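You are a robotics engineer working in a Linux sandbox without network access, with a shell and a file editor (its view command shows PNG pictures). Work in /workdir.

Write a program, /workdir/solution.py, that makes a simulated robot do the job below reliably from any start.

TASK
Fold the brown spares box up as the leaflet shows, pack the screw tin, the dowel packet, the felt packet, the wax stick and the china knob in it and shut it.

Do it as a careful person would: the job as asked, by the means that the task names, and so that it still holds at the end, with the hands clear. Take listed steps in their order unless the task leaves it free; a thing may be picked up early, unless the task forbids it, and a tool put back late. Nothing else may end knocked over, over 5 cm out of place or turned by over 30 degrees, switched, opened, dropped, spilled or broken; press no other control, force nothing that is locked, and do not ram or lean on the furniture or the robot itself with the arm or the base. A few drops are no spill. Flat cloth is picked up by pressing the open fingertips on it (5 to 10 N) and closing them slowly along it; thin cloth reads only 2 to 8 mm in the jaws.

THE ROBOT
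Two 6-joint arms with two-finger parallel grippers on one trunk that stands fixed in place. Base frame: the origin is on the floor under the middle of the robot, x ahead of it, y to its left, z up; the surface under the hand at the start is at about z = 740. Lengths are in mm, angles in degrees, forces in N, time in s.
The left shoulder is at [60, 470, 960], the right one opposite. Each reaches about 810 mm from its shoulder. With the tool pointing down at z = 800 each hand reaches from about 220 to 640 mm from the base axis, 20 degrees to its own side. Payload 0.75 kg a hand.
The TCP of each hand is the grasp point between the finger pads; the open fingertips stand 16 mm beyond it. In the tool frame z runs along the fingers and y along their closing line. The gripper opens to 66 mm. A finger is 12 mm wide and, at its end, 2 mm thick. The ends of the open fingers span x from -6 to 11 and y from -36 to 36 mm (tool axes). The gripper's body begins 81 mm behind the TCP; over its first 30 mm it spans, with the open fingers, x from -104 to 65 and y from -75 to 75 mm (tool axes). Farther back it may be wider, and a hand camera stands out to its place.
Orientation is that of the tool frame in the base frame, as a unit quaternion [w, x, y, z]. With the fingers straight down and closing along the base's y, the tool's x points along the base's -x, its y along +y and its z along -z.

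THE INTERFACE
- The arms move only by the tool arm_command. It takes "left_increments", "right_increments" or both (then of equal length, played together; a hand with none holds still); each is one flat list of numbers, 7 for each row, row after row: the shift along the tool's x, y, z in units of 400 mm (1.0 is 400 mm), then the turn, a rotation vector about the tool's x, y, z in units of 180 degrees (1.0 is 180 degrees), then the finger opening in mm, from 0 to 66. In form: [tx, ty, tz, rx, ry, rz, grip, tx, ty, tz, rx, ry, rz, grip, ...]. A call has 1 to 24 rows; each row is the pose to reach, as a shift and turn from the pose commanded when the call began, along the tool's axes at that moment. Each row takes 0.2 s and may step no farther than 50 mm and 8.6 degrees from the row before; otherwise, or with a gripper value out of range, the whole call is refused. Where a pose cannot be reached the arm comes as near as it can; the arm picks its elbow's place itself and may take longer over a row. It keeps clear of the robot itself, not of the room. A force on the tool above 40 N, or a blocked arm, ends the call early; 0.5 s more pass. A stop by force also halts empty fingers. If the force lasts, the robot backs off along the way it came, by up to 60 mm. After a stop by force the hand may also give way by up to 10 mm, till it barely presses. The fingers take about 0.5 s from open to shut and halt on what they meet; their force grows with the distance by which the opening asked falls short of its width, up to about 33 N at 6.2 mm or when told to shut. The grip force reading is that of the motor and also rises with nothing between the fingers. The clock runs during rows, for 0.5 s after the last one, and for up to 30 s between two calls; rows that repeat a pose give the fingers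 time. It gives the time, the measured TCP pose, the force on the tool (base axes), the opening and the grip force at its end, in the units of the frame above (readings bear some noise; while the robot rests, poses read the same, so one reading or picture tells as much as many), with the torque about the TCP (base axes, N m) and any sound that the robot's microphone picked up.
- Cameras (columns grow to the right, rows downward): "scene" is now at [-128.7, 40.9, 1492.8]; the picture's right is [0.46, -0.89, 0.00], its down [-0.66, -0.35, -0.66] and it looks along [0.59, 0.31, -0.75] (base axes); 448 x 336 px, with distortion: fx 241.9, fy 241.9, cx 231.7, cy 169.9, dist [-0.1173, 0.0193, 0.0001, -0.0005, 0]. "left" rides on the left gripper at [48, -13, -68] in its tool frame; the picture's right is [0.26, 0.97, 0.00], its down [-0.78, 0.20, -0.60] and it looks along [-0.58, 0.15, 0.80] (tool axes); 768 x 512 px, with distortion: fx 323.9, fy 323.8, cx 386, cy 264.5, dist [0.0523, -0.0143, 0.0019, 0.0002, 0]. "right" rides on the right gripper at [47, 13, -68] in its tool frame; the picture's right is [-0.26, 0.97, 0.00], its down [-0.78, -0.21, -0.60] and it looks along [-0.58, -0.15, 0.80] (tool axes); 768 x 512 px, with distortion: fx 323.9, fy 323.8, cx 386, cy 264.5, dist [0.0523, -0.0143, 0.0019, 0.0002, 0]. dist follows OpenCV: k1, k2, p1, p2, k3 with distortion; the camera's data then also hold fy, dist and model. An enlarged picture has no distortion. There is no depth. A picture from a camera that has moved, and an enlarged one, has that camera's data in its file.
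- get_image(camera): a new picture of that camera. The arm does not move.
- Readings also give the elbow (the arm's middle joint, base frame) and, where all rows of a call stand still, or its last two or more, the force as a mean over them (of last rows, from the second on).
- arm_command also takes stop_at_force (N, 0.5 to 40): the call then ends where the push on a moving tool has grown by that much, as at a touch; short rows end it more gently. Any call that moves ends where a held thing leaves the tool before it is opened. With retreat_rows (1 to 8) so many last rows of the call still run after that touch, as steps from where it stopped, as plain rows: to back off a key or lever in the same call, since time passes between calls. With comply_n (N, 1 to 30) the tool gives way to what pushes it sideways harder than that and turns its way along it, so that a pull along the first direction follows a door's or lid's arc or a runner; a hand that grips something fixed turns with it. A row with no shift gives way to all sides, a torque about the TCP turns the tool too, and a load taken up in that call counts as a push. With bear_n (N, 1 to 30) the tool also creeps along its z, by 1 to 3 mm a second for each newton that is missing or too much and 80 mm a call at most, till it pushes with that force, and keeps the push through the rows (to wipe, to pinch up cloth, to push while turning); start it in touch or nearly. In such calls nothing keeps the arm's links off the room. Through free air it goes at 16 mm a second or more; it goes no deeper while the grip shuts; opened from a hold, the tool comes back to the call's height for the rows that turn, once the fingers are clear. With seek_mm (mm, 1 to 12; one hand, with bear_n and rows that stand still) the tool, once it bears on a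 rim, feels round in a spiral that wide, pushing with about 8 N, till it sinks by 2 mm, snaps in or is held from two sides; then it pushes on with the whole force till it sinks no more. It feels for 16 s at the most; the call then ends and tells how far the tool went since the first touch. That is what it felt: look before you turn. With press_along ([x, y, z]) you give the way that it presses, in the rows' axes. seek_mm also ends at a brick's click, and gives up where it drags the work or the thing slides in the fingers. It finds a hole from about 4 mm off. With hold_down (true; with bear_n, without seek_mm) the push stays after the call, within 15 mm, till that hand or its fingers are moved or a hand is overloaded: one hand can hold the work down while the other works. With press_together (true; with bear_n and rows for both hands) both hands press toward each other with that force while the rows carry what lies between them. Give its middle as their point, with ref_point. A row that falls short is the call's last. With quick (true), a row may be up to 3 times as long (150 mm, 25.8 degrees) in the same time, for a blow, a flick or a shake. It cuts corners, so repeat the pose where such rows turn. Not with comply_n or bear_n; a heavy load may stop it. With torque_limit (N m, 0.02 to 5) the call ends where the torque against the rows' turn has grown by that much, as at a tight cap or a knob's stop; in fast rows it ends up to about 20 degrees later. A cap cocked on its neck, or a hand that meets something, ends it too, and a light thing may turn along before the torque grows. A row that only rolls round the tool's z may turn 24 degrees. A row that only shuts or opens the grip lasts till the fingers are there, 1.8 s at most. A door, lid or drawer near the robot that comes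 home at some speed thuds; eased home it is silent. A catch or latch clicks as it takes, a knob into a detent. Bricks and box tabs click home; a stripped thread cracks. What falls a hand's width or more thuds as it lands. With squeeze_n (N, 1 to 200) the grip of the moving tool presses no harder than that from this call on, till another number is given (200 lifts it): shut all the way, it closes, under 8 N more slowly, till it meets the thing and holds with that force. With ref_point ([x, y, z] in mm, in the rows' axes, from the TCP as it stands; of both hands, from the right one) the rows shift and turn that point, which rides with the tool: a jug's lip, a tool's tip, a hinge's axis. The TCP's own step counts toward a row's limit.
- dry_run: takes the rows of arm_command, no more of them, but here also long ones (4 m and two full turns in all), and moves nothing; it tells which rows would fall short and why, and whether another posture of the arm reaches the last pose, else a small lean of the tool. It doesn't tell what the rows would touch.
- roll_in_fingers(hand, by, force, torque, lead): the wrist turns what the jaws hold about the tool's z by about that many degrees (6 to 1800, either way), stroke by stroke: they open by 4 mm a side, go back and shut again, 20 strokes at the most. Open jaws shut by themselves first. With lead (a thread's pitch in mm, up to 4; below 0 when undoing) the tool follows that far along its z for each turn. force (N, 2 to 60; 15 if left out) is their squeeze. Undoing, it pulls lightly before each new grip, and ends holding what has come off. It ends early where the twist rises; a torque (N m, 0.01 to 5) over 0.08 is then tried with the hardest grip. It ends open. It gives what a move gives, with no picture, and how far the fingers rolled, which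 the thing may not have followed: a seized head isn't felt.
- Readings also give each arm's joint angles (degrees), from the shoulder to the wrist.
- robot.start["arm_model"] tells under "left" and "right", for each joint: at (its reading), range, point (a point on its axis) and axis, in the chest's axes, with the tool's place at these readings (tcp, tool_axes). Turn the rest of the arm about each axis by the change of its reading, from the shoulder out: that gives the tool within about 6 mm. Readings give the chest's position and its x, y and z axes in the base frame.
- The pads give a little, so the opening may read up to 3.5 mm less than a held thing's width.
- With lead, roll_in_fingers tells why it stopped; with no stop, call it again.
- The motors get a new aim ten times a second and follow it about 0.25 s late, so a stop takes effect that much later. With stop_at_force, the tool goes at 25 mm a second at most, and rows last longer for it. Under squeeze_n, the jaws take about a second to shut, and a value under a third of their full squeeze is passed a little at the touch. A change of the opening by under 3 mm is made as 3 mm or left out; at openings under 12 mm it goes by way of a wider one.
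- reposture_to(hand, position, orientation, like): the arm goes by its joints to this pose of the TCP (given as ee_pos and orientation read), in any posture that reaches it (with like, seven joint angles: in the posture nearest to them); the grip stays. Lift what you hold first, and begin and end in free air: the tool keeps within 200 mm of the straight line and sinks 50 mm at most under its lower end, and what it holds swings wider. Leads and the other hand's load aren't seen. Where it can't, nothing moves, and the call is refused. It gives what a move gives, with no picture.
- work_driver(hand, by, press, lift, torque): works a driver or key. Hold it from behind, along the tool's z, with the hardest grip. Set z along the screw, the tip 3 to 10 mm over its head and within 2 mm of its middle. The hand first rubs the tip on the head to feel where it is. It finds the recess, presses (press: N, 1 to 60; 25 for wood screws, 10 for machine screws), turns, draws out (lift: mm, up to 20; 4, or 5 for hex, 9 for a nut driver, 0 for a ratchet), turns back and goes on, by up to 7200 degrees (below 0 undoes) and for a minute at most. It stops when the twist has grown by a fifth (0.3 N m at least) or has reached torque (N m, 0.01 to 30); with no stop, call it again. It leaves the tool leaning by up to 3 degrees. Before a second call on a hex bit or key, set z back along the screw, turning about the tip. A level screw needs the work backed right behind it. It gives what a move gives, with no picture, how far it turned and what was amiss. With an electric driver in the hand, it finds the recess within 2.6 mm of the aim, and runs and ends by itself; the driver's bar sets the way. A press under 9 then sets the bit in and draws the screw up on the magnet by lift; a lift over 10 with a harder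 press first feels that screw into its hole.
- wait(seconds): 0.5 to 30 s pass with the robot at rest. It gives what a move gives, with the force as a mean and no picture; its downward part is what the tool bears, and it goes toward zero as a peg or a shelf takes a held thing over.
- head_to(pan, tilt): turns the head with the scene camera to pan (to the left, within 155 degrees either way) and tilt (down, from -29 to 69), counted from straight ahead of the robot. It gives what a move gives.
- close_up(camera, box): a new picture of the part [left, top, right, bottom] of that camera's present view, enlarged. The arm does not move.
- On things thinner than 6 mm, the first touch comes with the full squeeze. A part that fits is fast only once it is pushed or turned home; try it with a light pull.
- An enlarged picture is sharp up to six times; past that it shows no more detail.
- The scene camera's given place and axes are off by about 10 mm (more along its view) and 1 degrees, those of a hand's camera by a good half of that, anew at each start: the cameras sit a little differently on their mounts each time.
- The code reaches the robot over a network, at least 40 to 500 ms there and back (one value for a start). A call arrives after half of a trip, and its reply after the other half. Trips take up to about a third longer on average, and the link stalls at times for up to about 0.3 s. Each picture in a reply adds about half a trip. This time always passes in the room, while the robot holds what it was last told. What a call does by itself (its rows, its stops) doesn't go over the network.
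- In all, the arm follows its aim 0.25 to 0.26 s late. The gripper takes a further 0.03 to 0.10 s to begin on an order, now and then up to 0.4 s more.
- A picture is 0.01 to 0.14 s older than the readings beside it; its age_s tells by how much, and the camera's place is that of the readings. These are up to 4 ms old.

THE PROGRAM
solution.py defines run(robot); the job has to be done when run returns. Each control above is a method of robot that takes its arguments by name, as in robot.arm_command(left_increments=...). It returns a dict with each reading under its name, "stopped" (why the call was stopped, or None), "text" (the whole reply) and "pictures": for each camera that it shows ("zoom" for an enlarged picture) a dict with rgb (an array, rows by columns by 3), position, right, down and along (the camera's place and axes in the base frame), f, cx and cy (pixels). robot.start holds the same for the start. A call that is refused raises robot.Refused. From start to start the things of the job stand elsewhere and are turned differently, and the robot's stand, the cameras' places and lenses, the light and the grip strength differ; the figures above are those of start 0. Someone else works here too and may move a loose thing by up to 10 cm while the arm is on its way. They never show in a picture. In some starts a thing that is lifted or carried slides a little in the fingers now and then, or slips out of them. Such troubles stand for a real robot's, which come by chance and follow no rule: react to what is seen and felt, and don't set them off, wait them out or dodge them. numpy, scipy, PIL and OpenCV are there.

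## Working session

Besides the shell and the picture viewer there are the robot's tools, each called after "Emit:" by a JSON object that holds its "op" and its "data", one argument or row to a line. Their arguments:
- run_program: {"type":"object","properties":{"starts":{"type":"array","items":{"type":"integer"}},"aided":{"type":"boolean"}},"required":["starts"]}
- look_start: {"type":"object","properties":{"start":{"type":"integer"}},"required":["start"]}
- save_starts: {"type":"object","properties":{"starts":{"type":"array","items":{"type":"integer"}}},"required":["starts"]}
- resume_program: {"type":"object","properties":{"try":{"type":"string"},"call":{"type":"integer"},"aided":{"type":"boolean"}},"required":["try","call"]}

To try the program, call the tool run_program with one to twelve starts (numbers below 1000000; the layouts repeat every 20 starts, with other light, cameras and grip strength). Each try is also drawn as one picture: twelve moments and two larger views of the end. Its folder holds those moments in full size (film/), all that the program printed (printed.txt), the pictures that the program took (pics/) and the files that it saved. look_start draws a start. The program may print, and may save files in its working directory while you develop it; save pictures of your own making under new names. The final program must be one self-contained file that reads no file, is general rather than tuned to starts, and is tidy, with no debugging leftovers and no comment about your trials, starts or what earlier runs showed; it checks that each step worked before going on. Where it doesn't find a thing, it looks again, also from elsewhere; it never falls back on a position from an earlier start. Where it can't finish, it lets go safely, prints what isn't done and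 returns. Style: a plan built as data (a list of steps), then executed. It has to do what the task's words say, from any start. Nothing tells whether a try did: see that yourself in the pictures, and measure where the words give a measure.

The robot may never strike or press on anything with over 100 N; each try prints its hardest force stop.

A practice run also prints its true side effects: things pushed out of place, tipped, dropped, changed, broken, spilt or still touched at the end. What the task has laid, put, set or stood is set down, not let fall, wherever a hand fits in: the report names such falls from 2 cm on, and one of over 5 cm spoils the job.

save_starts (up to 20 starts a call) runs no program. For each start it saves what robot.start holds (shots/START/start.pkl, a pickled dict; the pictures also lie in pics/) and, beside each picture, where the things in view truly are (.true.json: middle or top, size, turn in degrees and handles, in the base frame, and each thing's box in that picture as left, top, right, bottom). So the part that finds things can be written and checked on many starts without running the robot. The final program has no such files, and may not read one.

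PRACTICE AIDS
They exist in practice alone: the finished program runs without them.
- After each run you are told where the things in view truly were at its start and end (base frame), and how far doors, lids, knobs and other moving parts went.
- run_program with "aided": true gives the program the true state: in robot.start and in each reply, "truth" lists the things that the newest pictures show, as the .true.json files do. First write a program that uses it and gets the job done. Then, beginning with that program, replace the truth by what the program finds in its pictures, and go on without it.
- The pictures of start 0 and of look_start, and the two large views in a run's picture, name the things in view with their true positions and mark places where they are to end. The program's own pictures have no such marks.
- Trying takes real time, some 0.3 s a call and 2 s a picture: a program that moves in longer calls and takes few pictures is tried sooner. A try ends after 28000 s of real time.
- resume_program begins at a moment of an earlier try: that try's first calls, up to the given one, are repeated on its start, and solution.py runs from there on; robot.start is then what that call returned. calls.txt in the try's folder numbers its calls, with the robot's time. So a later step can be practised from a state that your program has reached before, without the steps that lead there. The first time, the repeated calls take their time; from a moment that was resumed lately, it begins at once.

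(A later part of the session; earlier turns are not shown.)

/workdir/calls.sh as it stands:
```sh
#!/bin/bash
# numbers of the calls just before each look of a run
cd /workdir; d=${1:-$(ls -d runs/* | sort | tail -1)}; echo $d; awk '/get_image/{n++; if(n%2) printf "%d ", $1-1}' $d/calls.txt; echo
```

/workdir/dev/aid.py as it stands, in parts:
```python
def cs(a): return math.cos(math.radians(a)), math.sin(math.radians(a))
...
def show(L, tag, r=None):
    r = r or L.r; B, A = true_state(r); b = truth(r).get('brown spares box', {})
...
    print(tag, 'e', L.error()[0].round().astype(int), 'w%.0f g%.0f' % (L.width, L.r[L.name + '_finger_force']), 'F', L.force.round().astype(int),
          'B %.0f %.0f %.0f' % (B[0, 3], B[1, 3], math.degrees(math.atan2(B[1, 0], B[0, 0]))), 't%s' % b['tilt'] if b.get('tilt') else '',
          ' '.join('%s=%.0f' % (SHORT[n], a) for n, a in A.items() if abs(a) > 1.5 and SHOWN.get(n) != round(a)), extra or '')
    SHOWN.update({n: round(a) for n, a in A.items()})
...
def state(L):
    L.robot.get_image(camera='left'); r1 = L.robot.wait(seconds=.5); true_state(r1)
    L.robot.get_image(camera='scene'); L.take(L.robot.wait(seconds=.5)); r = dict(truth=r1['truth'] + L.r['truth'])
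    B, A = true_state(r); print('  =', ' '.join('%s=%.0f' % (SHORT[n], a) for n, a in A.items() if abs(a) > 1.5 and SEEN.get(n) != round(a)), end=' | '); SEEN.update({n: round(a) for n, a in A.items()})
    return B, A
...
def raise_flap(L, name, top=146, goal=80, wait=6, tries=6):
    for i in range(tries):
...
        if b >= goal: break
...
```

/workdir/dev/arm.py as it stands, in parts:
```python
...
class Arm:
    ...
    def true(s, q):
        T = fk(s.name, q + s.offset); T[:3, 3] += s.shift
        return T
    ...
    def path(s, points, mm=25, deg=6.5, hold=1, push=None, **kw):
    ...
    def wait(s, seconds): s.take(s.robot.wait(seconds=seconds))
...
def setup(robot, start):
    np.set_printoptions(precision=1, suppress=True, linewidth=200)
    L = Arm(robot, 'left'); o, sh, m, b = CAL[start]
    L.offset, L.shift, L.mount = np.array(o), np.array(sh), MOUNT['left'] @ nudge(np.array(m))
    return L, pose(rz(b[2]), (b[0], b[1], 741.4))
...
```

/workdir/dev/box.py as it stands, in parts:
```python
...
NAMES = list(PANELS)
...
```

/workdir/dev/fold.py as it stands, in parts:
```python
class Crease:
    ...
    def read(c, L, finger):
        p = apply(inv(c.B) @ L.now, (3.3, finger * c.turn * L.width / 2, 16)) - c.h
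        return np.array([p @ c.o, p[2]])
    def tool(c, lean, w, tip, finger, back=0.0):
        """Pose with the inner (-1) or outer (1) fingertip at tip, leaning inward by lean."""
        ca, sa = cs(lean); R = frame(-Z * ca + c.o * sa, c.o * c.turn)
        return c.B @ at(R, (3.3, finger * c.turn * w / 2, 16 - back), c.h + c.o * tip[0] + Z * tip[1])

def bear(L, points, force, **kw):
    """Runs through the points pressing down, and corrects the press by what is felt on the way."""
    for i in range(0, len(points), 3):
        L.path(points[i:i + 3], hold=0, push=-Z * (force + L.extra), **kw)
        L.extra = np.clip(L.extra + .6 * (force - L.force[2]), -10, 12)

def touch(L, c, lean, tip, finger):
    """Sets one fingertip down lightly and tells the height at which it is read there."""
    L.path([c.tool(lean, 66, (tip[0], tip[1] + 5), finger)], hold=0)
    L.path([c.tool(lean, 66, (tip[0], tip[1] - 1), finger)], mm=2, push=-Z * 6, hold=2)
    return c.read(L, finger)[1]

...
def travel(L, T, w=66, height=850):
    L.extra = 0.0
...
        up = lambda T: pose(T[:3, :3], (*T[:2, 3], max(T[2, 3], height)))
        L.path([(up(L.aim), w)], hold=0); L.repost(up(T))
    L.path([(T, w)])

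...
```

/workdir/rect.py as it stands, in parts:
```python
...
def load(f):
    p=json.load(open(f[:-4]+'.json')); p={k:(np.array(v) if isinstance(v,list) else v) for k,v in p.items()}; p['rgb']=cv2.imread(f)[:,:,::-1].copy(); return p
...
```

```bash
cd /workdir && cat dev/vis.py dev/box.py dev/aid.py
```

```text
from scipy.ndimage import map_coordinates, gaussian_filter1d

def nudge(x):
    return pose(from_rotvec(x[:3]), x[3:6])

class Picture:
    def __init__(s, p):
        s.rgb = p['rgb']; s.f, s.fy, s.cx, s.cy = p['f'], p.get('fy', p['f']), p['cx'], p['cy']
        s.dist = np.array(p.get('dist', np.zeros(5)), float)
        s.given = pose(frame(p['along'], p['down']), p['position'])
        s.h, s.w = s.rgb.shape[:2]
        s.log = np.log(cv2.GaussianBlur(s.rgb.astype(np.float32), (0, 0), 0.8) + 12)
    def project(s, P):
        z = np.maximum(P[..., 2], 1.0); x, y = P[..., 0] / z, P[..., 1] / z
        k1, k2, p1, p2 = s.dist[:4]; r = np.minimum(x * x + y * y, 2.6); k = 1 + k1 * r + k2 * r * r
        return np.stack([s.f * (x * k + 2 * p1 * x * y + p2 * (r + 2 * x * x)) + s.cx,
                         s.fy * (y * k + p1 * (r + 2 * y * y) + 2 * p2 * x * y) + s.cy], -1)
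    def inside(s, uv, margin=3):
        return (uv[..., 0] > margin) & (uv[..., 0] < s.w - 1 - margin) & (uv[..., 1] > margin) & (uv[..., 1] < s.h - 1 - margin)
    def sample(s, image, uv):
        uv = uv.astype(np.float32).reshape(len(uv), -1, 2)
        return cv2.remap(image, uv[..., 0] - PIXEL, uv[..., 1] - PIXEL, cv2.INTER_LINEAR, borderMode=cv2.BORDER_REPLICATE)

PIXEL = 0.0
MOUNT = {'left': pose(frame([-.577, .153, .802], [-.778, .205, -.597]), [47.4, -12.5, -68.4]),
         'right': pose(frame([-.577, -.153, .802], [-.778, -.205, -.597]), [47.4, 12.5, -68.4])}
FINGER = dict(xp=8.4, xm=-1.7, t=1.63, bp=0.2, bm=0.356, ao=0.44, ai=0.098, h=0.04)

def finger_corners(width, sign, back, F=FINGER):
    h = width / 2 + F['h']
    return np.array([[x, sign * y, 16 - d] for d in (0, back) for x, y in (
        (F['xp'] + F['bp'] * d, h + F['t'] + F['ao'] * d), (F['xp'] + F['bp'] * d, h + F['ai'] * d),
        (F['xm'] - F['bm'] * d, h + F['ai'] * d), (F['xm'] - F['bm'] * d, h + F['t'] + F['ao'] * d))])

def finger_outline(width, mount):
    """(sign, corner a, corner b, fraction) of points on the fingers' silhouettes."""
    out = []
    for sign in (-1, 1):
        P = apply(inv(mount), finger_corners(width, sign, 40)); xy = P[:, :2] / P[:, 2:]
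        hull = cv2.convexHull(xy.astype(np.float32), returnPoints=False)[:, 0]
        for a, b in zip(hull, np.roll(hull, -1)):
            if min(a, b) < 4:
                n = int(np.linalg.norm(xy[a] - xy[b]) * 324 / (3 if max(a, b) < 4 else 8))
                out += [(sign, a, b, f) for f in np.linspace(0, 1, n + 2)[1:-1]]
    return np.array(out)

def finger_points(width, outline, F=FINGER):
    C = np.array([finger_corners(width, -1, 40, F), finger_corners(width, 1, 40, F)])
    k = (outline[:, 0] > 0).astype(int); A, B = C[k, outline[:, 1].astype(int)], C[k, outline[:, 2].astype(int)]
    return A + (B - A) * outline[:, 3:], (B - A) / np.linalg.norm(B - A, axis=1)[:, None]

def finger_edges(pic, width, mount, reach, F=FINGER):
    outline = finger_outline(width, mount); P, D = finger_points(width, outline, F); I = inv(mount)
    uv = pic.project(apply(I, P)); t = pic.project(apply(I, P + 0.2 * D)) - uv
    n = np.stack([t[:, 1], -t[:, 0]], 1) / np.linalg.norm(t, axis=1)[:, None]
    steps = np.arange(-reach - 2, reach + 2.1, 0.5)
    line = np.exp(pic.sample(pic.log, uv[:, None] + n[:, None] * steps[:, None])).mean(2)
    slope = gaussian_filter1d(line, 2, axis=1, order=1) * 2
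    inner = np.roll(line, 6, axis=1)
    slope = np.where(inner < 105, slope, 0)[:, 4:-4]; k = slope.argmax(1)
    ok = (slope.max(1) > 8) & pic.inside(uv, 8) & (k > 0) & (k < slope.shape[1] - 1)
    i = np.flatnonzero(ok); a, b, c = slope[i, k[i] - 1], slope[i, k[i]], slope[i, k[i] + 1]
    offset = steps[4:-4][k[i]] + 0.25 * (a - c) / np.minimum(a - 2 * b + c, -1e-6)
    return outline[i], uv[i] + n[i] * offset[:, None], n[i]

def fit_mount(name, shots, F=FINGER):
    x = np.zeros(6); sigma = np.array([.4] * 3 + [4, 4, 10])
    for reach in (40, 25, 12, 6, 3):
        found = [finger_edges(pic, w, MOUNT[name] @ nudge(x), reach, F) for pic, w in shots]
        points = [finger_points(w, f[0], F)[0] for f, (_, w) in zip(found, shots)]
        def residual(x):
            I = inv(MOUNT[name] @ nudge(x))
            return np.concatenate([((pic.project(apply(I, P)) - uv) * n).sum(1) for (pic, _), P, (_, uv, n) in zip(shots, points, found)] + [x / sigma * 0.5])
        fit = least_squares(residual, x, loss='cauchy', f_scale=reach / 5); x = fit.x
    return MOUNT[name] @ nudge(x), x, fit.fun[:-6]

CARD = 2.8
TABLE = 740.0
def mirrored(half):
    return half + [(-u, v) for u, v in reversed(half)]
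def flip(poly, su, sv):
    return [(su * u, sv * v) for u, v in poly]
EAR = [(99.3, 78.2), (149.9, 78.2), (149.9, 118), (140.5, 138.4), (99.3, 138.4)]
WING = [(92.3, 143), (97.5, 143), (110.5, 150.5), (122, 163), (131.5, 178), (139.3, 194.5), (139.3, 265.2), (94, 283), (92.3, 283)]
SIDE_WALL = [(96.4, -78.2), (151.7, -78.2), (151.7, 78.2), (96.4, 78.2)]
# name: parent, a point of the hinge, the way the panel points from it when flat, outline in the flat blank
PANELS = {
    'base': (None, None, None, mirrored([(96.4, -81.6), (96.4, 81.6)])),
    'left side': ('base', (-96.4, 0), (-1, 0), flip(SIDE_WALL, -1, 1)),
    'right side': ('base', (96.4, 0), (1, 0), SIDE_WALL),
    'left front ear': ('left side', (0, -78.2), (0, -1), flip(EAR, -1, -1)),
    'right front ear': ('right side', (0, -78.2), (0, -1), flip(EAR, 1, -1)),
    'left back ear': ('left side', (0, 78.2), (0, 1), flip(EAR, -1, 1)),
    'right back ear': ('right side', (0, 78.2), (0, 1), EAR),
    'front wall': ('base', (0, -81.6), (0, -1), mirrored([(96.4, -81.6), (96.4, -136.6)])),
    'wall top': ('front wall', (0, -136.6), (0, -1), mirrored([(93.8, -136.6), (93.8, -143.4)])),
    'inner wall': ('wall top', (0, -143.4), (0, -1), mirrored([(93.8, -143.4), (91, -196.8), (71.2, -196.8), (69.7, -199.8), (36.6, -199.8), (35, -196.8)])),
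    'back wall': ('base', (0, 81.6), (0, 1), mirrored([(96.4, 81.6), (96.4, 136.4)])),
    'lid': ('back wall', (0, 136.4), (0, 1), mirrored([(92.3, 136.4), (92.3, 290)])),
    'left lid wing': ('lid', (-92.3, 0), (-1, 0), flip(WING, -1, 1)),
    'right lid wing': ('lid', (92.3, 0), (1, 0), WING),
    'lid flap': ('lid', (0, 290), (0, 1), mirrored([(87.6, 290), (75.8, 337)])),
}
NAMES = list(PANELS)

def panel_poses(angles):
    """Where each panel's flat coordinates go in the box's frame."""
    T = {'base': np.eye(4)}
    for name in NAMES[1:]:
        parent, at, way, _ = PANELS[name]
        a = angles.get(name, 0.0)
        R = ry(-way[0] * a) if way[0] else rx(way[1] * a); p = np.array([*at, 0.0])
        T[name] = T[parent] @ pose(R, p - R @ p)
    return T

def outline_samples(step=4.0):
    """Points on the cut edges: panel, edge number, place, direction and outward normal."""
    rows = []; edge = 0
    polys = {n: np.array(PANELS[n][3], np.float32) for n in NAMES}
    for k, name in enumerate(NAMES):
        poly = polys[name]
        for a, b in zip(poly, np.roll(poly, -1, 0)):
            length = np.linalg.norm(b - a); d = (b - a) / length; n = np.array([d[1], -d[0]])
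            if cv2.pointPolygonTest(poly, tuple(map(float, (a + b) / 2 + 0.3 * n)), False) > 0: n = -n
            count = int(round(length / step)); edge += 1
            for f in (np.arange(count) + 0.5) / max(count, 1):
                p = a + (b - a) * f
                near = [o for o in NAMES if o != name and cv2.pointPolygonTest(polys[o], tuple(map(float, p + 0.5 * n)), False) > 0]
                if not near: rows.append((k, edge, *p, *d, *n))
    return np.array(rows)
OUTLINE = outline_samples()

def in_polygon(poly, P):
    a = np.asarray(poly, float); b = np.roll(a, -1, 0); x, y = P[:, :1], P[:, 1:2]
    cross = ((a[:, 1] > y) != (b[:, 1] > y)) & (x < a[:, 0] + (y - a[:, 1]) * (b[:, 0] - a[:, 0]) / (b[:, 1] - a[:, 1] + 1e-9))
    return cross.sum(1) % 2 == 1

def depth_along(T, rays):
    """For rays from the camera: the multiple of each ray at which it first meets a panel, and that panel."""
    best = np.full(len(rays), np.inf); which = np.full(len(rays), -1)
    for k, name in enumerate(NAMES):
        I = inv(T[name]); o = I[:3, 3]; d = rays @ I[:3, :3].T
        s = -o[2] / (d[:, 2] + 1e-9)
        hit = (s > 0) & (s < best) & in_polygon(PANELS[name][3], o[:2] + s[:, None] * d[:, :2])
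        best[hit] = s[hit]; which[hit] = k
    return best, which

def finger_mask(pic, mount, width):
    mask = np.zeros((pic.h, pic.w), np.uint8); I = inv(mount)
    for sign in (-1, 1):
        for C in (finger_corners(width, sign, 55), np.array([[x, sign * (width / 2 + y), z] for x, z in ((22, -36), (30, -48), (-24, -40), (-28, -60), (26, -58)) for y in (4, 27)])):
            P = apply(I, np.concatenate([C + (C[j] - C) * f for j in range(len(C)) for f in (0, .25, .5)]))
            P = P[P[:, 2] > 8]
            cv2.fillConvexPoly(mask, cv2.convexHull(np.clip(pic.project(P), -2000, 2000).astype(np.int32)), 1)
    dark = cv2.morphologyEx((pic.rgb.max(2) < 75).astype(np.uint8), cv2.MORPH_OPEN, np.ones((5, 5), np.uint8))
    return cv2.dilate(mask | dark, np.ones((9, 9), np.uint8))

def cs(a): return math.cos(math.radians(a)), math.sin(math.radians(a))
ANG = {n: 0.0 for n in NAMES}
def true_state(r):
    T = truth(r)
    for n, t in T.items():
        if n in ANG and 'now' in t: ANG[n] = t['now']
    PP = panel_poses(ANG); A = []; W = []
    if 'brown spares box' in T: A.append((0, 0, 0)); W.append(T['brown spares box']['centre'])
    for n, t in T.items():
        if n in ANG and 'pivot' in t:
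            par, a, way, poly = PANELS[n]; poly = np.array(poly); c = (poly.min(0) + poly.max(0)) / 2
            if par == 'base' or n in ('wall top', 'inner wall', 'lid', 'lid flap'):
                A.append(apply(PP[n], (a[0], 0, 0) if way[0] else (0, a[1], 0))); W.append(t['pivot'])
    A, W = np.array(A, float)[:, :2], np.array(W, float)[:, :2]
    a, w = A - A.mean(0), W - W.mean(0)
    yaw = math.degrees(math.atan2((a[:, 0] * w[:, 1] - a[:, 1] * w[:, 0]).sum(), (a * w).sum())) if len(A) > 1 else T['brown spares box']['yaw']
    R = rz(yaw); p = W.mean(0) - R[:2, :2] @ A.mean(0)
    return pose(R, (*p, 741.5)), dict(ANG)
SHORT = {n: ''.join(w[0] for w in n.split()) + ('d' if n == 'lid' else '') for n in NAMES}
def show(L, tag, r=None):
    r = r or L.r; B, A = true_state(r); b = truth(r).get('brown spares box', {})
    extra = [l for l in L.r['text'].split('\n') if not l.startswith(('left_', 'right_', 'time_s', 'chest', 'head pan', 'left joints allow', 'right joints allow', 'stops so', 'stopped'))]
    print(tag, 'e', L.error()[0].round().astype(int), 'w%.0f g%.0f' % (L.width, L.r[L.name + '_finger_force']), 'F', L.force.round().astype(int),
          'B %.0f %.0f %.0f' % (B[0, 3], B[1, 3], math.degrees(math.atan2(B[1, 0], B[0, 0]))), 't%s' % b['tilt'] if b.get('tilt') else '',
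          ' '.join('%s=%.0f' % (SHORT[n], a) for n, a in A.items() if abs(a) > 1.5 and SHOWN.get(n) != round(a)), extra or '')
    SHOWN.update({n: round(a) for n, a in A.items()})
SHOWN = {}

def state(L):
    L.robot.get_image(camera='left'); r1 = L.robot.wait(seconds=.5); true_state(r1)
    L.robot.get_image(camera='scene'); L.take(L.robot.wait(seconds=.5)); r = dict(truth=r1['truth'] + L.r['truth'])
    B, A = true_state(r); print('  =', ' '.join('%s=%.0f' % (SHORT[n], a) for n, a in A.items() if abs(a) > 1.5 and SEEN.get(n) != round(a)), end=' | '); SEEN.update({n: round(a) for n, a in A.items()})
    return B, A
SEEN = {}
def attempt(L, f):
    try: f()
    except Stopped as e: 
        show(L, 'STOP %s' % str(e).replace('(left hand)', '')[11:64]); recover(L); STOPS.append(e)
        if len(STOPS) > 3: raise SystemExit
STOPS = []
def crease(L, name, B):
    parent, point, way, poly = PANELS[name]; poly = np.array(poly)
    length = ((poly - point) @ way).max()
    if 'wing' in name: point = (point[0], 222)
    if name == 'inner wall': point, length = (0, -140), 56.8
    if name == 'front wall': length = 60.5
    c = Crease(B, point, way, length, 1)
    if name == 'inner wall': c.deepest = 40
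    def poses(turn):
        c.turn = turn; return [c.tool(a, 60, (-10, 0), -1) for a in (0, 25, 50)]
    c.turn = turn_for(L, poses)
    if way[1]: c.h += 10 * inv(B)[:3, :3] @ c.tool(0, 0, (0, 0), 1)[:3, 0]
    return c
def raise_flap(L, name, top=146, goal=80, wait=6, tries=6):
    for i in range(tries):
        B, A = state(L); b = A[name] + (A['wall top'] if name == 'inner wall' else 3 * (name == 'front wall')); c = crease(L, name, B)
        if b >= goal: break
        attempt(L, lambda: lift(L, c) if b < 7 else squeeze(L, c, b, top, wait=wait))
def fold_ear(L, name, goal=86, tries=2):
    for i in range(tries):
        B, A = state(L)
        if A[name] >= goal: break
        attempt(L, lambda: ear(L, B, name, A))
```

```bash
cd /workdir && cat dev/fold.py dev/e1.py
```

```text
class Crease:
    """The upright plane across a level hinge: s runs outward from the hinge, z up."""
    def __init__(c, B, point, out, length, turn):
        c.deepest = length + 3
        c.B, c.h, c.o, c.length, c.turn = B, np.array([*point, 0.0]), np.array([*out, 0.0]), length, turn
    def on(c, b, r=None, side=1.5):
        cb, sb = cs(b)
        return (c.length if r is None else r) * np.array([cb, sb]) + side * np.array([sb, -cb])
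    def shifted(c, s):
        c = copy.copy(c); c.h = c.h + s * c.o
        return c
    def read(c, L, finger):
        p = apply(inv(c.B) @ L.now, (3.3, finger * c.turn * L.width / 2, 16)) - c.h
        return np.array([p @ c.o, p[2]])
    def tool(c, lean, w, tip, finger, back=0.0):
        """Pose with the inner (-1) or outer (1) fingertip at tip, leaning inward by lean."""
        ca, sa = cs(lean); R = frame(-Z * ca + c.o * sa, c.o * c.turn)
        return c.B @ at(R, (3.3, finger * c.turn * w / 2, 16 - back), c.h + c.o * tip[0] + Z * tip[1])

def bear(L, points, force, **kw):
    """Runs through the points pressing down, and corrects the press by what is felt on the way."""
    for i in range(0, len(points), 3):
        L.path(points[i:i + 3], hold=0, push=-Z * (force + L.extra), **kw)
        L.extra = np.clip(L.extra + .6 * (force - L.force[2]), -10, 12)

def touch(L, c, lean, tip, finger):
    """Sets one fingertip down lightly and tells the height at which it is read there."""
    L.path([c.tool(lean, 66, (tip[0], tip[1] + 5), finger)], hold=0)
    L.path([c.tool(lean, 66, (tip[0], tip[1] - 1), finger)], mm=2, push=-Z * 6, hold=2)
    return c.read(L, finger)[1]

def lift(L, c, by=42):
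    n = c.length
    travel(L, c.tool(2, 66, (n + 5 - 66, 70), -1))
    zp = touch(L, c, 2, (n + 1 - 66, 1.4), -1); f1 = L.force[2]
    L.path([c.tool(2, 66, (n + 1 - 66, 7), -1)], hold=0)
    zo = touch(L, c, -6, (n + 7, -1.4), 1); f2 = L.force[2]
    level = -math.degrees(math.asin((zp - zo) / 66))
    L.path([c.tool(-6, 66, (n + 7, zo + .4), 1)]); L.path([c.tool(-6, 66, (n - 5, zo + .4), 1)], mm=2)
    edge, ze = c.read(L, 1); p = np.array([edge - 66, zp])
    L.path([c.tool(-6, 66, (edge, zo), 1), c.tool(level - .4, 66, (edge, zo), 1)], deg=2, push=-Z * 8)
    L.path([(c.tool(level - .4, 65, p, -1), 60)], hold=4, squeeze_n=7, push=-Z * 14)
    w = L.width + 1; d = w - n
    def P(a, up=0, g=None):
        ca, sa = cs(a - level); x = d * ca + math.sqrt(n * n - (d * sa) ** 2)
        return c.tool(a, g or x, p + [0, up], -1), g or x - 6
    L.path([P(level + a) for a in (1, 2, 3.5)], hold=0, push=-Z * 16, squeeze_n=7)
    bear(L, [P(a) for a in np.arange(3, by + .1, 3)], 16); L.wait(2); show(L, 'lifted')
    L.path([P(by * (1 - .7 * f), 8 * f, 66) for f in np.linspace(.1, 1, 6)], hold=0, squeeze_n=200)
    L.path([c.tool(0, 66, p + [0, 65], -1)])

def squeeze_plan(c, b0, d, top, most=46):
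    """(angle, lean, opening) while the outer finger folds the flap toward the inner one, which stands d inside the crease."""
    p = np.array([-d, 1.5]); h = (c.on(b0) - p)[1]; out = []
    for b in np.arange(b0, top + .1, 1.0):
        v = c.on(b) - p; a = math.degrees(math.atan2(v[1], v[0]) - math.asin(min(1, h / np.linalg.norm(v))))
        if out and b > 90 + out[-1][1] - 20: a = out[-1][1] + .6
        if a > most and 90 + most - b > 42: break
        a = min(a, most); ca, sa = cs(a); cb, sb = cs(b)
        if b < 90 + a + 5: w = v @ [ca, sa] - .098 * (v @ [-sa, ca])
        else: w = ((c.on(b, 0) - p) @ [sb, -cb]) / (ca * sb - sa * cb)
        if b > 100 and (c.on(b, side=-1.5) - p) @ [ca, sa] < -.098 * (v @ [-sa, ca]) - 1: break
        out.append((b, a, w))
    return np.array(out)

def thin(plan, deg=4, mm=3.2):
    keep = [plan[0]]
    for row in plan[1:]:
        if abs(row[1] - keep[-1][1]) >= deg or abs(row[2] - keep[-1][2]) >= mm: keep.append(row)
    return np.array(keep + [plan[-1]])

def squeeze(L, c, b0, top=146, most=44, wait=6):
    e = c.on(b0); d = 66 + .098 * e[1] - e[0]; nudge = 3 if d < c.deepest else 0; d = min(d - 1, c.deepest); p = np.array([-d, 1.5])
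    plan = thin(squeeze_plan(c, b0, d, top if d > 28 else min(top, 122), most))
    c = c.shifted(-nudge); out = e[0] + nudge + 7 - 66
    travel(L, c.tool(-1, 66, (out, max(70, e[1] + 12)), -1))
    L.path([c.tool(-1, 66, (out, max(5, e[1] - 8)), -1)], mm=15, hold=0); L.path([c.tool(-1, 66, p + [0, 3.5], -1)], mm=4)
    L.path([c.tool(0, 66, p, -1)], mm=2); L.path([c.tool(0, 66, p, -1)], push=-Z * 16)
    for part, f, press in ((plan[plan[:, 0] < 100], 9, 20), (plan[plan[:, 0] >= 100], 20, 20)):
        bear(L, [(c.tool(a, w - 2, p, -1), max(0, w - 3)) for b, a, w in part], press, squeeze_n=f)
    L.wait(wait if plan[-1][0] > top - 5 else 2); show(L, 'sq%.0f' % plan[-1][0])
    b, a, w = plan[-1]
    L.path([(c.tool(a, x, p, -1), x) for x in np.linspace(w, 66, 8)], hold=0, push=-Z * 8, squeeze_n=200)
    L.path([(c.tool(a * .3, 66, p + [0, 15], -1), 66), (c.tool(0, 66, (max(-40, p[0]), 70), -1), 66)])

def recover(L):
    for i in range(3):
        try:
            T = L.aim; back = pose(T[:3, :3], T[:3, 3] - 12 * T[:3, 2] + Z * 8)
            L.path([(back, 66), (pose(T[:3, :3], back[:3, 3] - 50 * T[:3, 2] + 40 * Z), 66)], mm=8, squeeze_n=200); return
        except Stopped as e: print('again', e)

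def ear_plan(B, name, A, top=150, lean=2):
    side, (_, v0), (_, sv), poly = PANELS[name]; su = np.sign(poly[0][0]); e0 = A[name]; turn = -su * sv
    H = np.array([su * 96.4, v0]); S = inv(B @ panel_poses(A)[side])
    polar = lambda r, e: H + r * np.array([-su * cs(e)[1], sv * cs(e)[0]])
    room = min(1, (64.5 - 53 * max(0, cs(A[side])[0])) / 70); gamma = min(e0 + min(50, math.degrees(math.asin(room))), 105); P = polar(70, gamma); out = []
    for phi in np.arange(e0 - 40, 170, 2.0):
        o = polar(np.interp(phi - gamma, (10, 50), (46, 44)), phi) - P; w = np.linalg.norm(o); tilt = np.interp(phi, (52, 80), (14, 0))
        if w > 66 and phi > gamma: break
        if w > 67.5: continue
        w = min(w, 66); R = Crease(np.eye(4), P, unit(o), 0, turn).tool(lean, w, (0, 0), -1)[:3, :3] @ ry(tilt)
        T = B @ at(R, (-1.7, -turn * w / 2, 16), (*P, 1.5))
        F = apply(S @ T, np.concatenate([finger_corners(w, turn, d)[4:] for d in range(2, 66, 3)]))
        r = np.hypot(F[:, 2], F[:, 1] - v0); e = np.degrees(np.arctan2(F[:, 2], sv * (F[:, 1] - v0)) + 1.4 / r)
        ok = in_polygon(poly, np.column_stack([F[:, 0], v0 + sv * r])); k = np.argmax(np.where(ok, e, -99))
        out.append((T, w, e[k], abs(F[k, 0]) - 96.4, r[k]))
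        if e[k] >= top: break
    return turn, out

def ear(L, B, name, A, top=148, wait=5, press=22):
    turn, plan = ear_plan(B, name, A, top)
    plan = plan[:([L.reaches(r[0], 6) for r in plan] + [False]).index(False)]
    keep = [plan[0]]
    for row in plan[1:]:
        if abs(row[1] - keep[-1][1]) >= 3.1 or gap(row[0], keep[-1][0])[1] > 5: keep.append(row)
    keep.append(plan[-1]); T, w = plan[0][:2]; o = T[:3, 1] * turn * [1, 1, 0]
    mv = lambda T, d: pose(T[:3, :3], T[:3, 3] + d)
    travel(L, mv(T, Z * 70 + o * 9), w)
    L.path([mv(T, Z * 40 + o * 9), mv(T, Z * 8)], mm=10, hold=0); L.path([T], mm=3)
    L.path([T], push=-Z * press)
    for i in range(0, len(keep), 6):
        bear(L, [r[:2] for r in keep[i:i + 6]], press)
    L.wait(wait); show(L, 'ear%.0f' % plan[-1][2])
    back = [r[:2] for r in keep[::-1] if r[2] > .6 * plan[-1][2] - 15]
    L.path(back, push=-Z * 8, hold=0)
    L.path([mv(back[-1][0], Z * 75)])

def travel(L, T, w=66, height=850):
    L.extra = 0.0
    if gap(L.aim, T)[1] > 60 or gap(L.aim, T)[0] > 60 or L.lost:
        up = lambda T: pose(T[:3, :3], (*T[:2, 3], max(T[2, 3], height)))
        L.path([(up(L.aim), w)], hold=0); L.repost(up(T))
    L.path([(T, w)])

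def turn_for(L, poses):
    """The way round of the hand that keeps the wrist farthest from its limits."""
    def room(turn):
        qs = [L.joints(T) for T in poses(turn)]
        return -999 if any(q is None for q in qs) else min(np.minimum(q - Q_LOW, Q_HIGH - q)[[3, 5]].min() for q in qs)
    return max((1, -1), key=room)

def roll(L, c, fw, way):
    p0 = c.on(fw, 55, 0) + 44 * np.array(cs(way)) + 1.5 * np.array(cs(way - 90))
    T = lambda p, w: (c.tool(0, w, p, -1), w)
    travel(L, T(p0 + [6, 25], 66)[0]); L.path([T(p0 + [2, 4], 66)], mm=8)
    for p, w in ((p0 + [-14, -9], 66), ((-30, 60), 66), ((-42, 50), 66), ((-48, 42), 60), ((-52, 32), 44), ((-44, 22), 32), ((-33, 18), 21), ((-22, 16), 9), ((-18, 16), 0)):
        L.path([T(p, w)], mm=3); show(L, 'roll')
    L.wait(3); show(L, 'held')
    L.path([T((-32, 16), 30)]); show(L, 'open'); L.path([T((-32, 100), 30)])
def run(robot):
    L,B=setup(robot,1); L.lost=True
    B,A=state(L); c=crease(L,'front wall',B)
    attempt(L,lambda:roll(L,c,A['front wall'],A['front wall']+A['wall top']+A['inner wall']))
    state(L)
```

View /workdir/v/leaf.png

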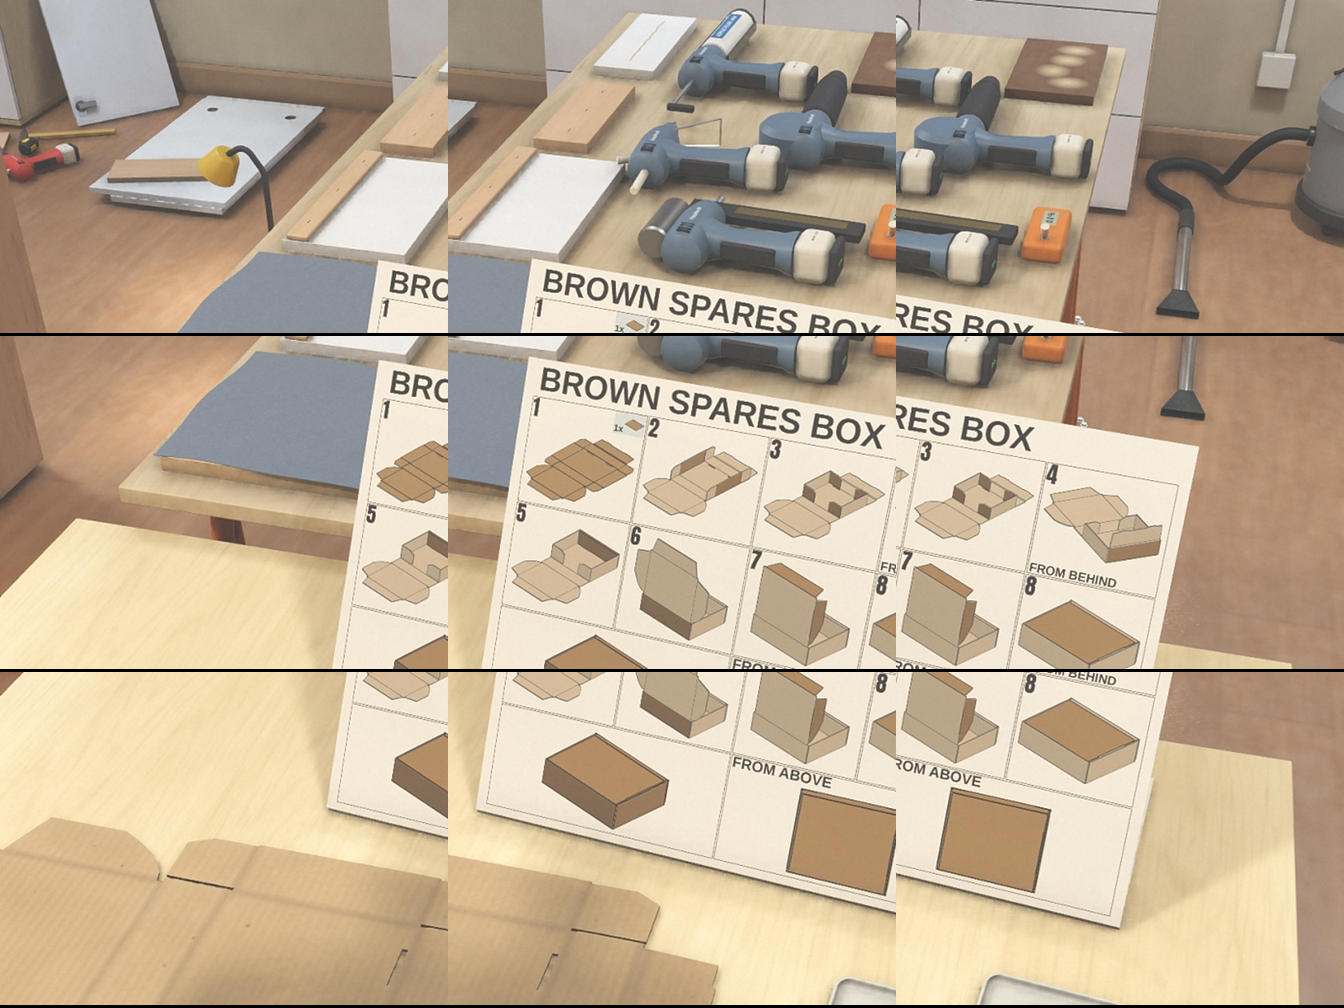

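```bash
cd /workdir && ls runs/039_start1 runs/039_start1/pics runs/039_start1/film | head -60; cat runs/039_start1/printed.txt | cut -c1-250; ./calls.sh; cat mont.py zm.sh lib.py
```

```text
runs/039_start1:
calls.txt
film
film.png
pics
printed.txt
solution.py

runs/039_start1/film:
00_509s.png
01_538s.png
02_567s.png
03_599s.png
04_632s.png
05_667s.png
06_667s.png
07_702s.png
08_740s.png
09_750s.png
10_771s.png
11_772s.png

runs/039_start1/pics:
512_left.json
512_left.png
514_scene.json
514_scene.png
526_left.json
526_left.png
528_scene.json
528_scene.png
  = ls=74 rs=74 lfe=82 rfe=83 lbe=88 rbe=90 fw=55 wt=72 | roll e [ 0 -1  1] w66 g0 F [ 1 -2  2] B 414 439 4  ls=74 rs=74 lfe=82 rfe=83 lbe=88 rbe=90 fw=57 wt=90 
roll e [1 1 2] w66 g1 F [-2  1 10] B 414 439 4  ls=82 rs=82 lfe=119 rfe=119 fw=76 wt=93 iw=2 
roll e [ 1 -1  5] w66 g0 F [-3  0 16] B 414 439 4  ls=92 rs=92 lfe=137 rfe=137 fw=85 wt=94 
roll e [ 2 -7 13] w60 g0 F [-9 -4 36] B 414 439 4  iw=3 
STOP row 2 : the force on the tool passed its limit at 43  e [0 0 0] w57 g0 F [-2  0  6] B 415 439 4   
  = ls=82 rs=82 wt=89 | 
runs/039_start1
1 18 30 43 56 69 73 90 102 115 132 147 170 193 214 234 252 275 296 300 325 341 357 373 392 396 419 435 450 454 468 
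import sys
from PIL import Image, ImageDraw
# usage: mont.py out cols width files...
out,cols,w=sys.argv[1],int(sys.argv[2]),int(sys.argv[3]); fs=sys.argv[4:]
ims=[Image.open(f).convert('RGB') for f in fs]
h=max(int(w*i.size[1]/i.size[0]) for i in ims); rows=(len(ims)+cols-1)//cols
W=Image.new('RGB',(w*cols,h*rows))
for k,(im,f) in enumerate(zip(ims,fs)):
    im=im.resize((w,int(w*im.size[1]/im.size[0])),Image.LANCZOS); ImageDraw.Draw(im).text((3,3),f.split('/')[-1],fill=(255,0,0))
    W.paste(im,((k%cols)*w,(k//cols)*h))
W.save(out)
#!/bin/bash
# montage of the zooms of the newest (or given) run
cd /workdir; d=${3:-$(ls -d runs/* | sort | tail -1)}; python3 mont.py v/m.png ${1:-3} ${2:-420} $(ls $d/pics/*zoom.png) && echo $d $(ls $d/pics/*zoom.png | wc -l)
import pickle,glob,json,os,sys
def use(*fs):
    g=sys._getframe(1).f_globals
    for f in fs: exec(compile(open('/workdir/dev/'+f).read(),f,'exec'),g)
    g['np'].set_printoptions(precision=2,suppress=True,linewidth=200)
```

```bash
cd /workdir && python3 mont.py v/m.png 2 700 runs/039_start1/pics/512_left.png runs/039_start1/pics/526_left.png runs/039_start1/film/09_750s.png runs/039_start1/film/11_772s.png && echo ok
```

```text
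ok
```

View /workdir/v/m.png

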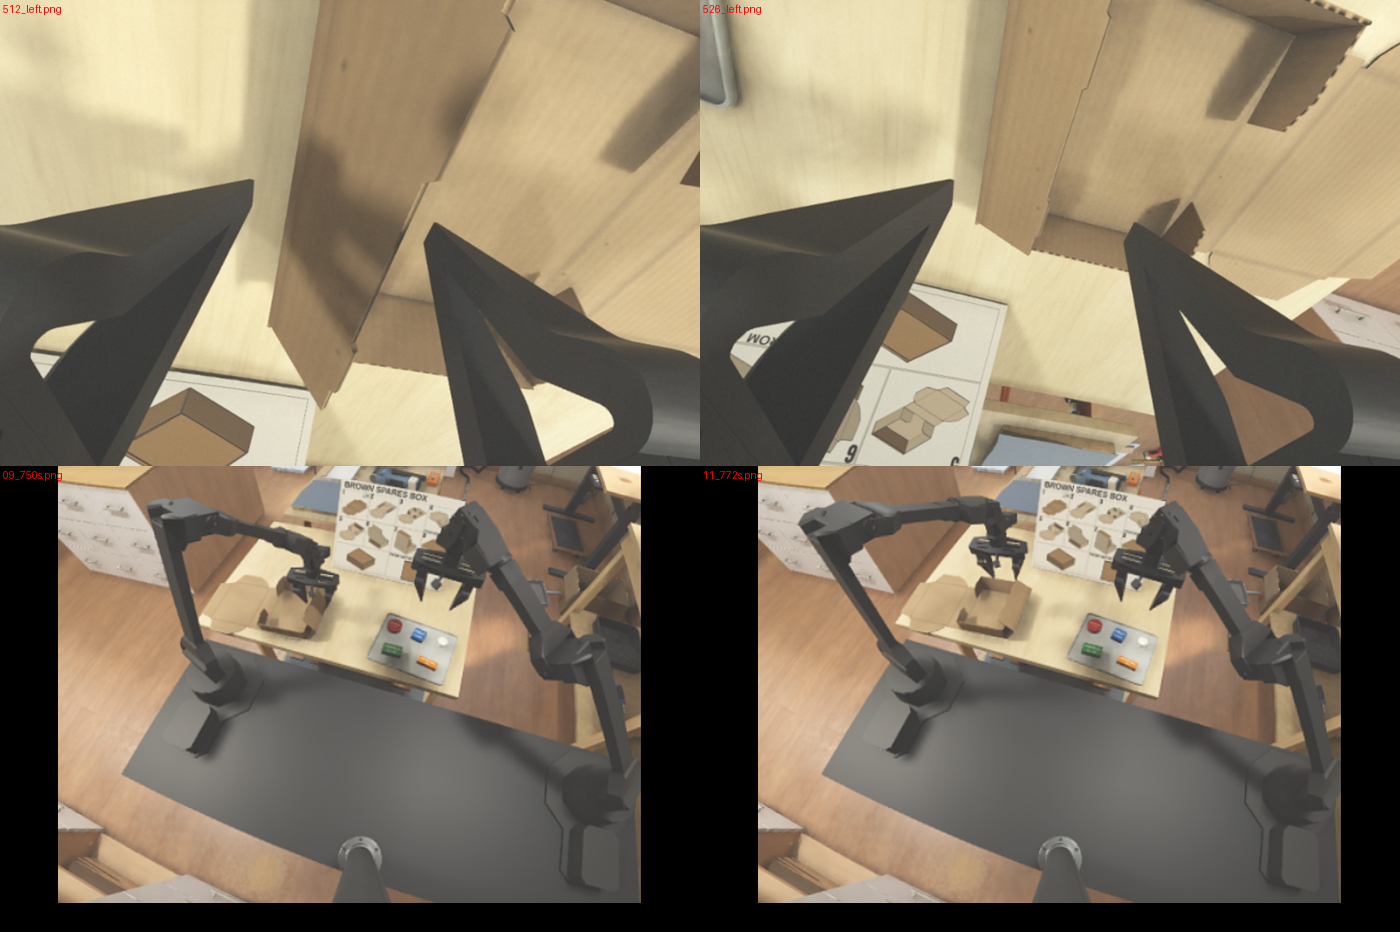

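```bash
cd /workdir && cat runs/038_start1/printed.txt | cut -c1-200; echo; cat runs/036_start1/printed.txt | cut -c1-200; echo; cat runs/032_start1/printed.txt | cut -c1-200; python3 - <<'E'
import json
d=json.load(open('/workdir/shots/1/pics/000_scene.true.json')) if __import__('os').path.exists('/workdir/shots/1/pics/000_scene.true.json') else None
d=d if isinstance(d,list) else d.get('things',d)
for t in d:
    if 'inner' in t['name'] or 'wall top' in t['name'] or t['name'].endswith('box'): print(t)
E
```

```text
  = ls=67 rs=68 lfe=82 rfe=82 lbe=89 rbe=90 | lifted e [-1 -3  0] w57 g6 F [ 4 -7 17] B 422 403 5  ls=67 rs=68 lfe=82 rfe=82 lbe=89 rbe=90 wt=32 iw=15 
  = wt=12 | sq61 e [-1 -3  1] w59 g6 F [ 3 -6 18] B 420 408 5  wt=45 iw=14 
  = lbe=88 wt=21 | sq73 e [ 0 -4  2] w56 g6 F [ 2 -6 19] B 419 411 5  lbe=88 wt=60 iw=12 
  = wt=30 | sq90 e [-1  0  0] w45 g0 F [ 1 -2 20] B 418 423 5  wt=85 iw=11 
  = wt=46 | sq150 e [ 0 -2  1] w12 g2 F [ 2 -6 20] B 418 427 5  ls=68 lfe=89 rfe=89 wt=148 iw=5 
  = ls=68 rfe=83 wt=88 |   =  | lifted e [-1 -3 -1] w57 g5 F [ 3 -6 16] B 417 430 4  lfe=82 rfe=83 fw=47 wt=91 
  = fw=23 | sq79 e [-1 -3  0] w52 g0 F [ 0 -6 20] B 415 435 4  rs=69 lfe=98 rfe=98 fw=76 wt=74 
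  = rs=69 fw=40 wt=78 | sq96 e [-1 -1  0] w42 g0 F [ 3 -2 20] B 415 437 4  ls=74 rs=74 lfe=125 rfe=125 fw=97 wt=63 
  = ls=74 rs=74 fw=55 wt=72 |   =  | 

  = ls=68 rs=68 lfe=82 rfe=83 | ear106 e [-3  0  0] w38 g0 F [ 1  1 16] B 432 402 6  ls=92 rs=68 lfe=82 rfe=83 lbe=105 
  = ls=79 lbe=60 | ear148 e [-1  0  0] w29 g0 F [ 0  2 19] B 430 402 6  ls=75 lbe=145 
  = ls=68 lbe=86 | ear149 e [-1  0  0] w41 g0 F [-1  0 23] B 426 403 6  ls=67 lbe=149 
  = ls=67 rfe=82 lbe=89 | ear130 e [-2  1 -1] w64 g0 F [ 2  1 22] B 423 401 5  rs=79 rfe=82 lbe=89 rbe=133 
  = rs=73 rbe=78 | ear149 e [-3  1  0] w39 g0 F [ 2  1 24] B 416 398 5  rs=70 rbe=152 
  = rs=68 rbe=90 |   =  | pinched 5.2 e [-1 -1  0] w63 g4 F [ 2  0 13] B 423 396 6  rs=68 rbe=90 
lifted e [ -9   7 -16] w0 g0 F [ 2 -1  6] B 422 382 5  lbe=88 
  = lbe=88 | pinched 6.2 e [-1  0  0] w63 g5 F [-1  2 17] B 425 399 5   
lifted e [ -9   6 -16] w0 g17 F [ 3 -3  8] B 425 386 4   
  =  | pinched 5.8 e [-1  0  0] w60 g5 F [ 1  0 16] B 428 402 4   
lifted e [-1 -1  0] w56 g7 F [ 2 -4 15] B 428 402 4  wt=17 iw=19 
  = wt=2 iw=5 | pinched 5.6 e [-1  3  0] w59 g6 F [ 0  2 20] B 428 404 4  wt=2 iw=5 
lifted e [-1 -1  0] w55 g7 F [ 1 -2 17] B 428 405 4  wt=18 iw=27 
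  = wt=4 iw=9 | STOP row 3 : the held thing left the tool; the commanded p e [0 0 0] w54 g1 F [0 0 3] B 428 407 4  rbe=89 iw=39 
  = rbe=89 wt=5 iw=16 | sq71 e [-1 -1  1] w53 g4 F [ 1 -4 20] B 428 408 4  wt=16 iw=56 
  = wt=7 iw=28 | pinched 5.1 e [ 2 -7  2] w47 g2 F [ 3 -5 14] B 427 413 4  fw=-2 
STOP  e [ 2 -7  2] w47 g2 F [ 3 -5 14] B 427 413 4   
  = wt=5 iw=11 | pinched 4.9 e [ 1 -6  2] w48 g2 F [ 2 -4 15] B 424 420 4   
STOP  e [ 1 -6  2] w48 g2 F [ 2 -4 15] B 424 420 4   
  = iw=10 | pinched 5.4 e [ 1 -7  2] w47 g2 F [ 2 -6 15] B 424 427 4  wt=2 
STOP  e [ 1 -7  2] w47 g2 F [ 2 -6 15] B 424 427 4   

  =  | pinched 6.3 e [1 0 1] w58 g6 F [ 2  2 11] B 450 395 6   
lifted e [-2  0  0] w54 g4 F [-6 -2 16] B 451 395 6  ls=49 
  = ls=23 | sq75 e [-2  1  1] w52 g7 F [-6  0 23] B 451 396 6  ls=75 
  = ls=40 | sq122 e [-5  1 -1] w17 g0 F [-8  0 18] B 451 396 6  ls=124 
  = ls=68 | sq139 e [-4  0 -1] w25 g0 F [-8  0 19] B 458 398 7  ls=136 lfe=-5 lbe=-5 
  = ls=79 | sq139 e [-3  0  0] w34 g0 F [-9 -2 19] B 462 398 7  ls=138 lfe=-7 lbe=-7 
  = ls=81 |   =  | pinched 1.0 e [0 1 0] w63 g6 F [ 3  0 16] B 466 398 7  ls=81 
STOP stopped in row 5 (left hand): the held thing left the tool; the commanded pose is now the  e [0 0 0] w20 g0 F [0 0 0] B 464 398 7  rs=21 
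  = rs=21 | STOP stopped in row 24 (left hand): the held thing left the tool; the commanded pose is now the e [0 0 0] w51 g0 F [ 0 -1  4] B 452 397 6  ls=80 rs=52 
  = ls=80 rs=30 | STOP stopped in row 6 (left hand): the held thing left the tool; the commanded pose is now the  e [0 0 0] w47 g1 F [ 1 -2  4] B 448 397 6  rs=79 
  = rs=42 | sq122 e [-1  0 -1] w20 g0 F [ 6  0 12] B 446 397 6  rs=124 
  = rs=69 | sq139 e [0 0 0] w27 g1 F [ 6  0 14] B 443 397 6  rs=137 rfe=-4 rbe=-4 
  = rs=81 |   =  | ear134 e [-1 -6  0] w66 g1 F [-1 -7 18] B 510 373 -16  ls=106 rs=80 lfe=9 
  = ls=81 rs=80 lfe=7 | ear142 e [-3 -7  0] w65 g0 F [-2 -7 18] B 565 349 -31 t1 ls=108 lfe=17 fw=-4 wt=3 
  = lfe=9 | ear143 e [-6 -8  0] w64 g0 F [-4 -5 19] B 609 336 -37 t2 ls=110 lfe=23 fw=-8 wt=4 iw=2 bw=2 
  = lfe=10 | Traceback (most recent call last):
  File "<frozen runpy>", line 203, in _run_module_as_main
  File "<frozen runpy>", line 88, in _run_code
  File "solution.py", line 552, in run
    for n in NAMES[3:7]: fold_ear(L,n)
                         ~~~~~~~~^^^^^
  File "solution.py", line 427, in fold_ear
    attempt(L, lambda: ear(L, B, name, A, turn_for(L, lambda t: [p[0] for p in ear_plan(B, name, A, t, 148)[1]])))
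    ~~~~~~~^^^^^^^^^^^^^^^^^^^^^^^^^^^^^^^^^^^^^^^^^^^^^^^^^^^^^^^^^^^^^^^^^^^^^^^^^^^^^^^^^^^^^^^^^^^^^^^^^^^^^^^
  File "solution.py", line 407, in attempt
    try: f()
         ~^^
  File "solution.py", line 427, in <lambda>
    attempt(L, lambda: ear(L, B, name, A, turn_for(L, lambda t: [p[0] for p in ear_plan(B, name, A, t, 148)[1]])))
                       ~~~^^^^^^^^^^^^^^^^^^^^^^^^^^^^^^^^^^^^^^^^^^^^^^^^^^^^^^^^^^^^^^^^^^^^^^^^^^^^^^^^^^^^^^^
  File "solution.py", line 525, in ear
    travel(L, mv(T, Z * 70 + o * 9), w)
    ~~~~~~^^^^^^^^^^^^^^^^^^^^^^^^^^^^^
  File "solution.py", line 539, in travel
    L.path([(up(L.aim), w)], hold=0); L.repost(up(T))
                                      ~~~~~~~~^^^^^^^
  File "solution.py", line 303, in repost
    way = np.sign(q - s.q); sent = q + lead(s.name, q, way); C = fk(s.name, sent)
                  ~~^~~~~
TypeError: unsupported operand type(s) for -: 'NoneType' and 'float'
{'name': 'brown spares box', 'centre': [451.0, 396.0, 741.0], 'size': [193.0, 163.0, 3.0], 'yaw': 6.0, 'tilt': 0, 'foot_top_z': [740.0, 743.0], 'box': [170, 92, 217, 129]}
{'name': 'brown spares box inner wall', 'centre': [469.0, 226.0, 741.0], 'handles': [[471.0, 207.0, 741.0]], 'moves': 'turns', 'axis': [-0.99, -0.1, 0.0], 'pivot': [466.0, 253.0, 741.0], 'now': -0.0, 'shut_open': [90.0, 0.0], 'box': [221, 99, 241, 133]}
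{'name': 'brown spares box wall top', 'centre': [466.0, 256.0, 741.0], 'moves': 'turns', 'axis': [-0.99, -0.1, 0.0], 'pivot': [466.0, 260.0, 741.0], 'now': -0.0, 'shut_open': [90.0, 0.0], 'box': [219, 98, 230, 131]}
```

```bash
cd /workdir && python3 - <<'E'
import re
s=open('dev/fold.py').read()
a=s.index('def touch('); b=s.index('def squeeze_plan')
s=s[:a]+'''def touch(L, c, lean, W, tip, finger):
    """Sets one fingertip down lightly and tells the height at which it is read there."""
    L.path([c.tool(lean, W, (tip[0], tip[1] + 5), finger)], hold=0)
    L.path([c.tool(lean, W, (tip[0], tip[1] - 1), finger)], mm=2, push=-Z * 6, hold=2)
    return c.read(L, finger)[1]

def lift(L, c, by=42, W=66):
    n = c.length
    travel(L, c.tool(2, W, (n + 5 - W, 70), -1), W)
    zp = touch(L, c, 2, W, (n + 1 - W, 1.4), -1)
    L.path([c.tool(2, W, (n + 1 - W, 7), -1)], hold=0)
    zo = touch(L, c, -6, W, (n + 7, -1.4), 1)
    level = -math.degrees(math.asin((zp - zo) / W))
    L.path([c.tool(-6, W, (n + 7, zo + .4), 1)]); L.path([c.tool(-6, W, (n - 5, zo + .4), 1)], mm=2)
    edge, ze = c.read(L, 1); p = np.array([edge - W, zp])
    L.path([c.tool(-6, W, (edge, zo), 1), c.tool(level - .4, W, (edge, zo), 1)], deg=2, push=-Z * 8)
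    L.path([(c.tool(level - .4, W - 1, p, -1), W - 6)], hold=4, squeeze_n=7, push=-Z * 14)
    w = L.width + 1; d = w - n
    def P(a, up=0, g=None):
        ca, sa = cs(a - level); x = d * ca + math.sqrt(n * n - (d * sa) ** 2)
        return c.tool(a, g or x, p + [0, up], -1), g or x - 6
    L.path([P(level + a) for a in (1, 2, 3.5)], hold=0, push=-Z * 16, squeeze_n=7)
    bear(L, [P(a) for a in np.arange(3, by + .1, 3)], 16); L.wait(2); show(L, 'lifted')
    L.path([P(by * (1 - .7 * f), 8 * f, 66) for f in np.linspace(.1, 1, 6)], hold=0, squeeze_n=200)
    L.path([c.tool(0, 66, p + [0, 65], -1)])

'''+s[b:]
open('dev/fold.py','w').write(s)
s=open('dev/aid.py').read()
s=s.replace("if name == 'inner wall': point, length = (0, -140), 56.8","if name == 'inner wall': length = 53.4").replace("length = 60.5","length = 63.2").replace("c.deepest = 40","c.deepest = 45")
s=s.replace("lambda: lift(L, c) if b < 7","lambda: lift(L, c, W=56 if name == 'inner wall' else 66) if b < 7")
s=s.replace("3 * (name == 'front wall'))","0)")
open('dev/aid.py','w').write(s)
E
cat > dev/e1.py <<'E'
def run(robot):
    L,B=setup(robot,1); L.lost=True
    for n in NAMES[1:3]: raise_flap(L,n,93,80,3,1)
    raise_flap(L,'inner wall',146,82,4,6)
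    state(L)
E
./b.sh base.py kin.py vis.py box.py arm.py aid.py fold.py e1.py
```

```text
(no output)
```

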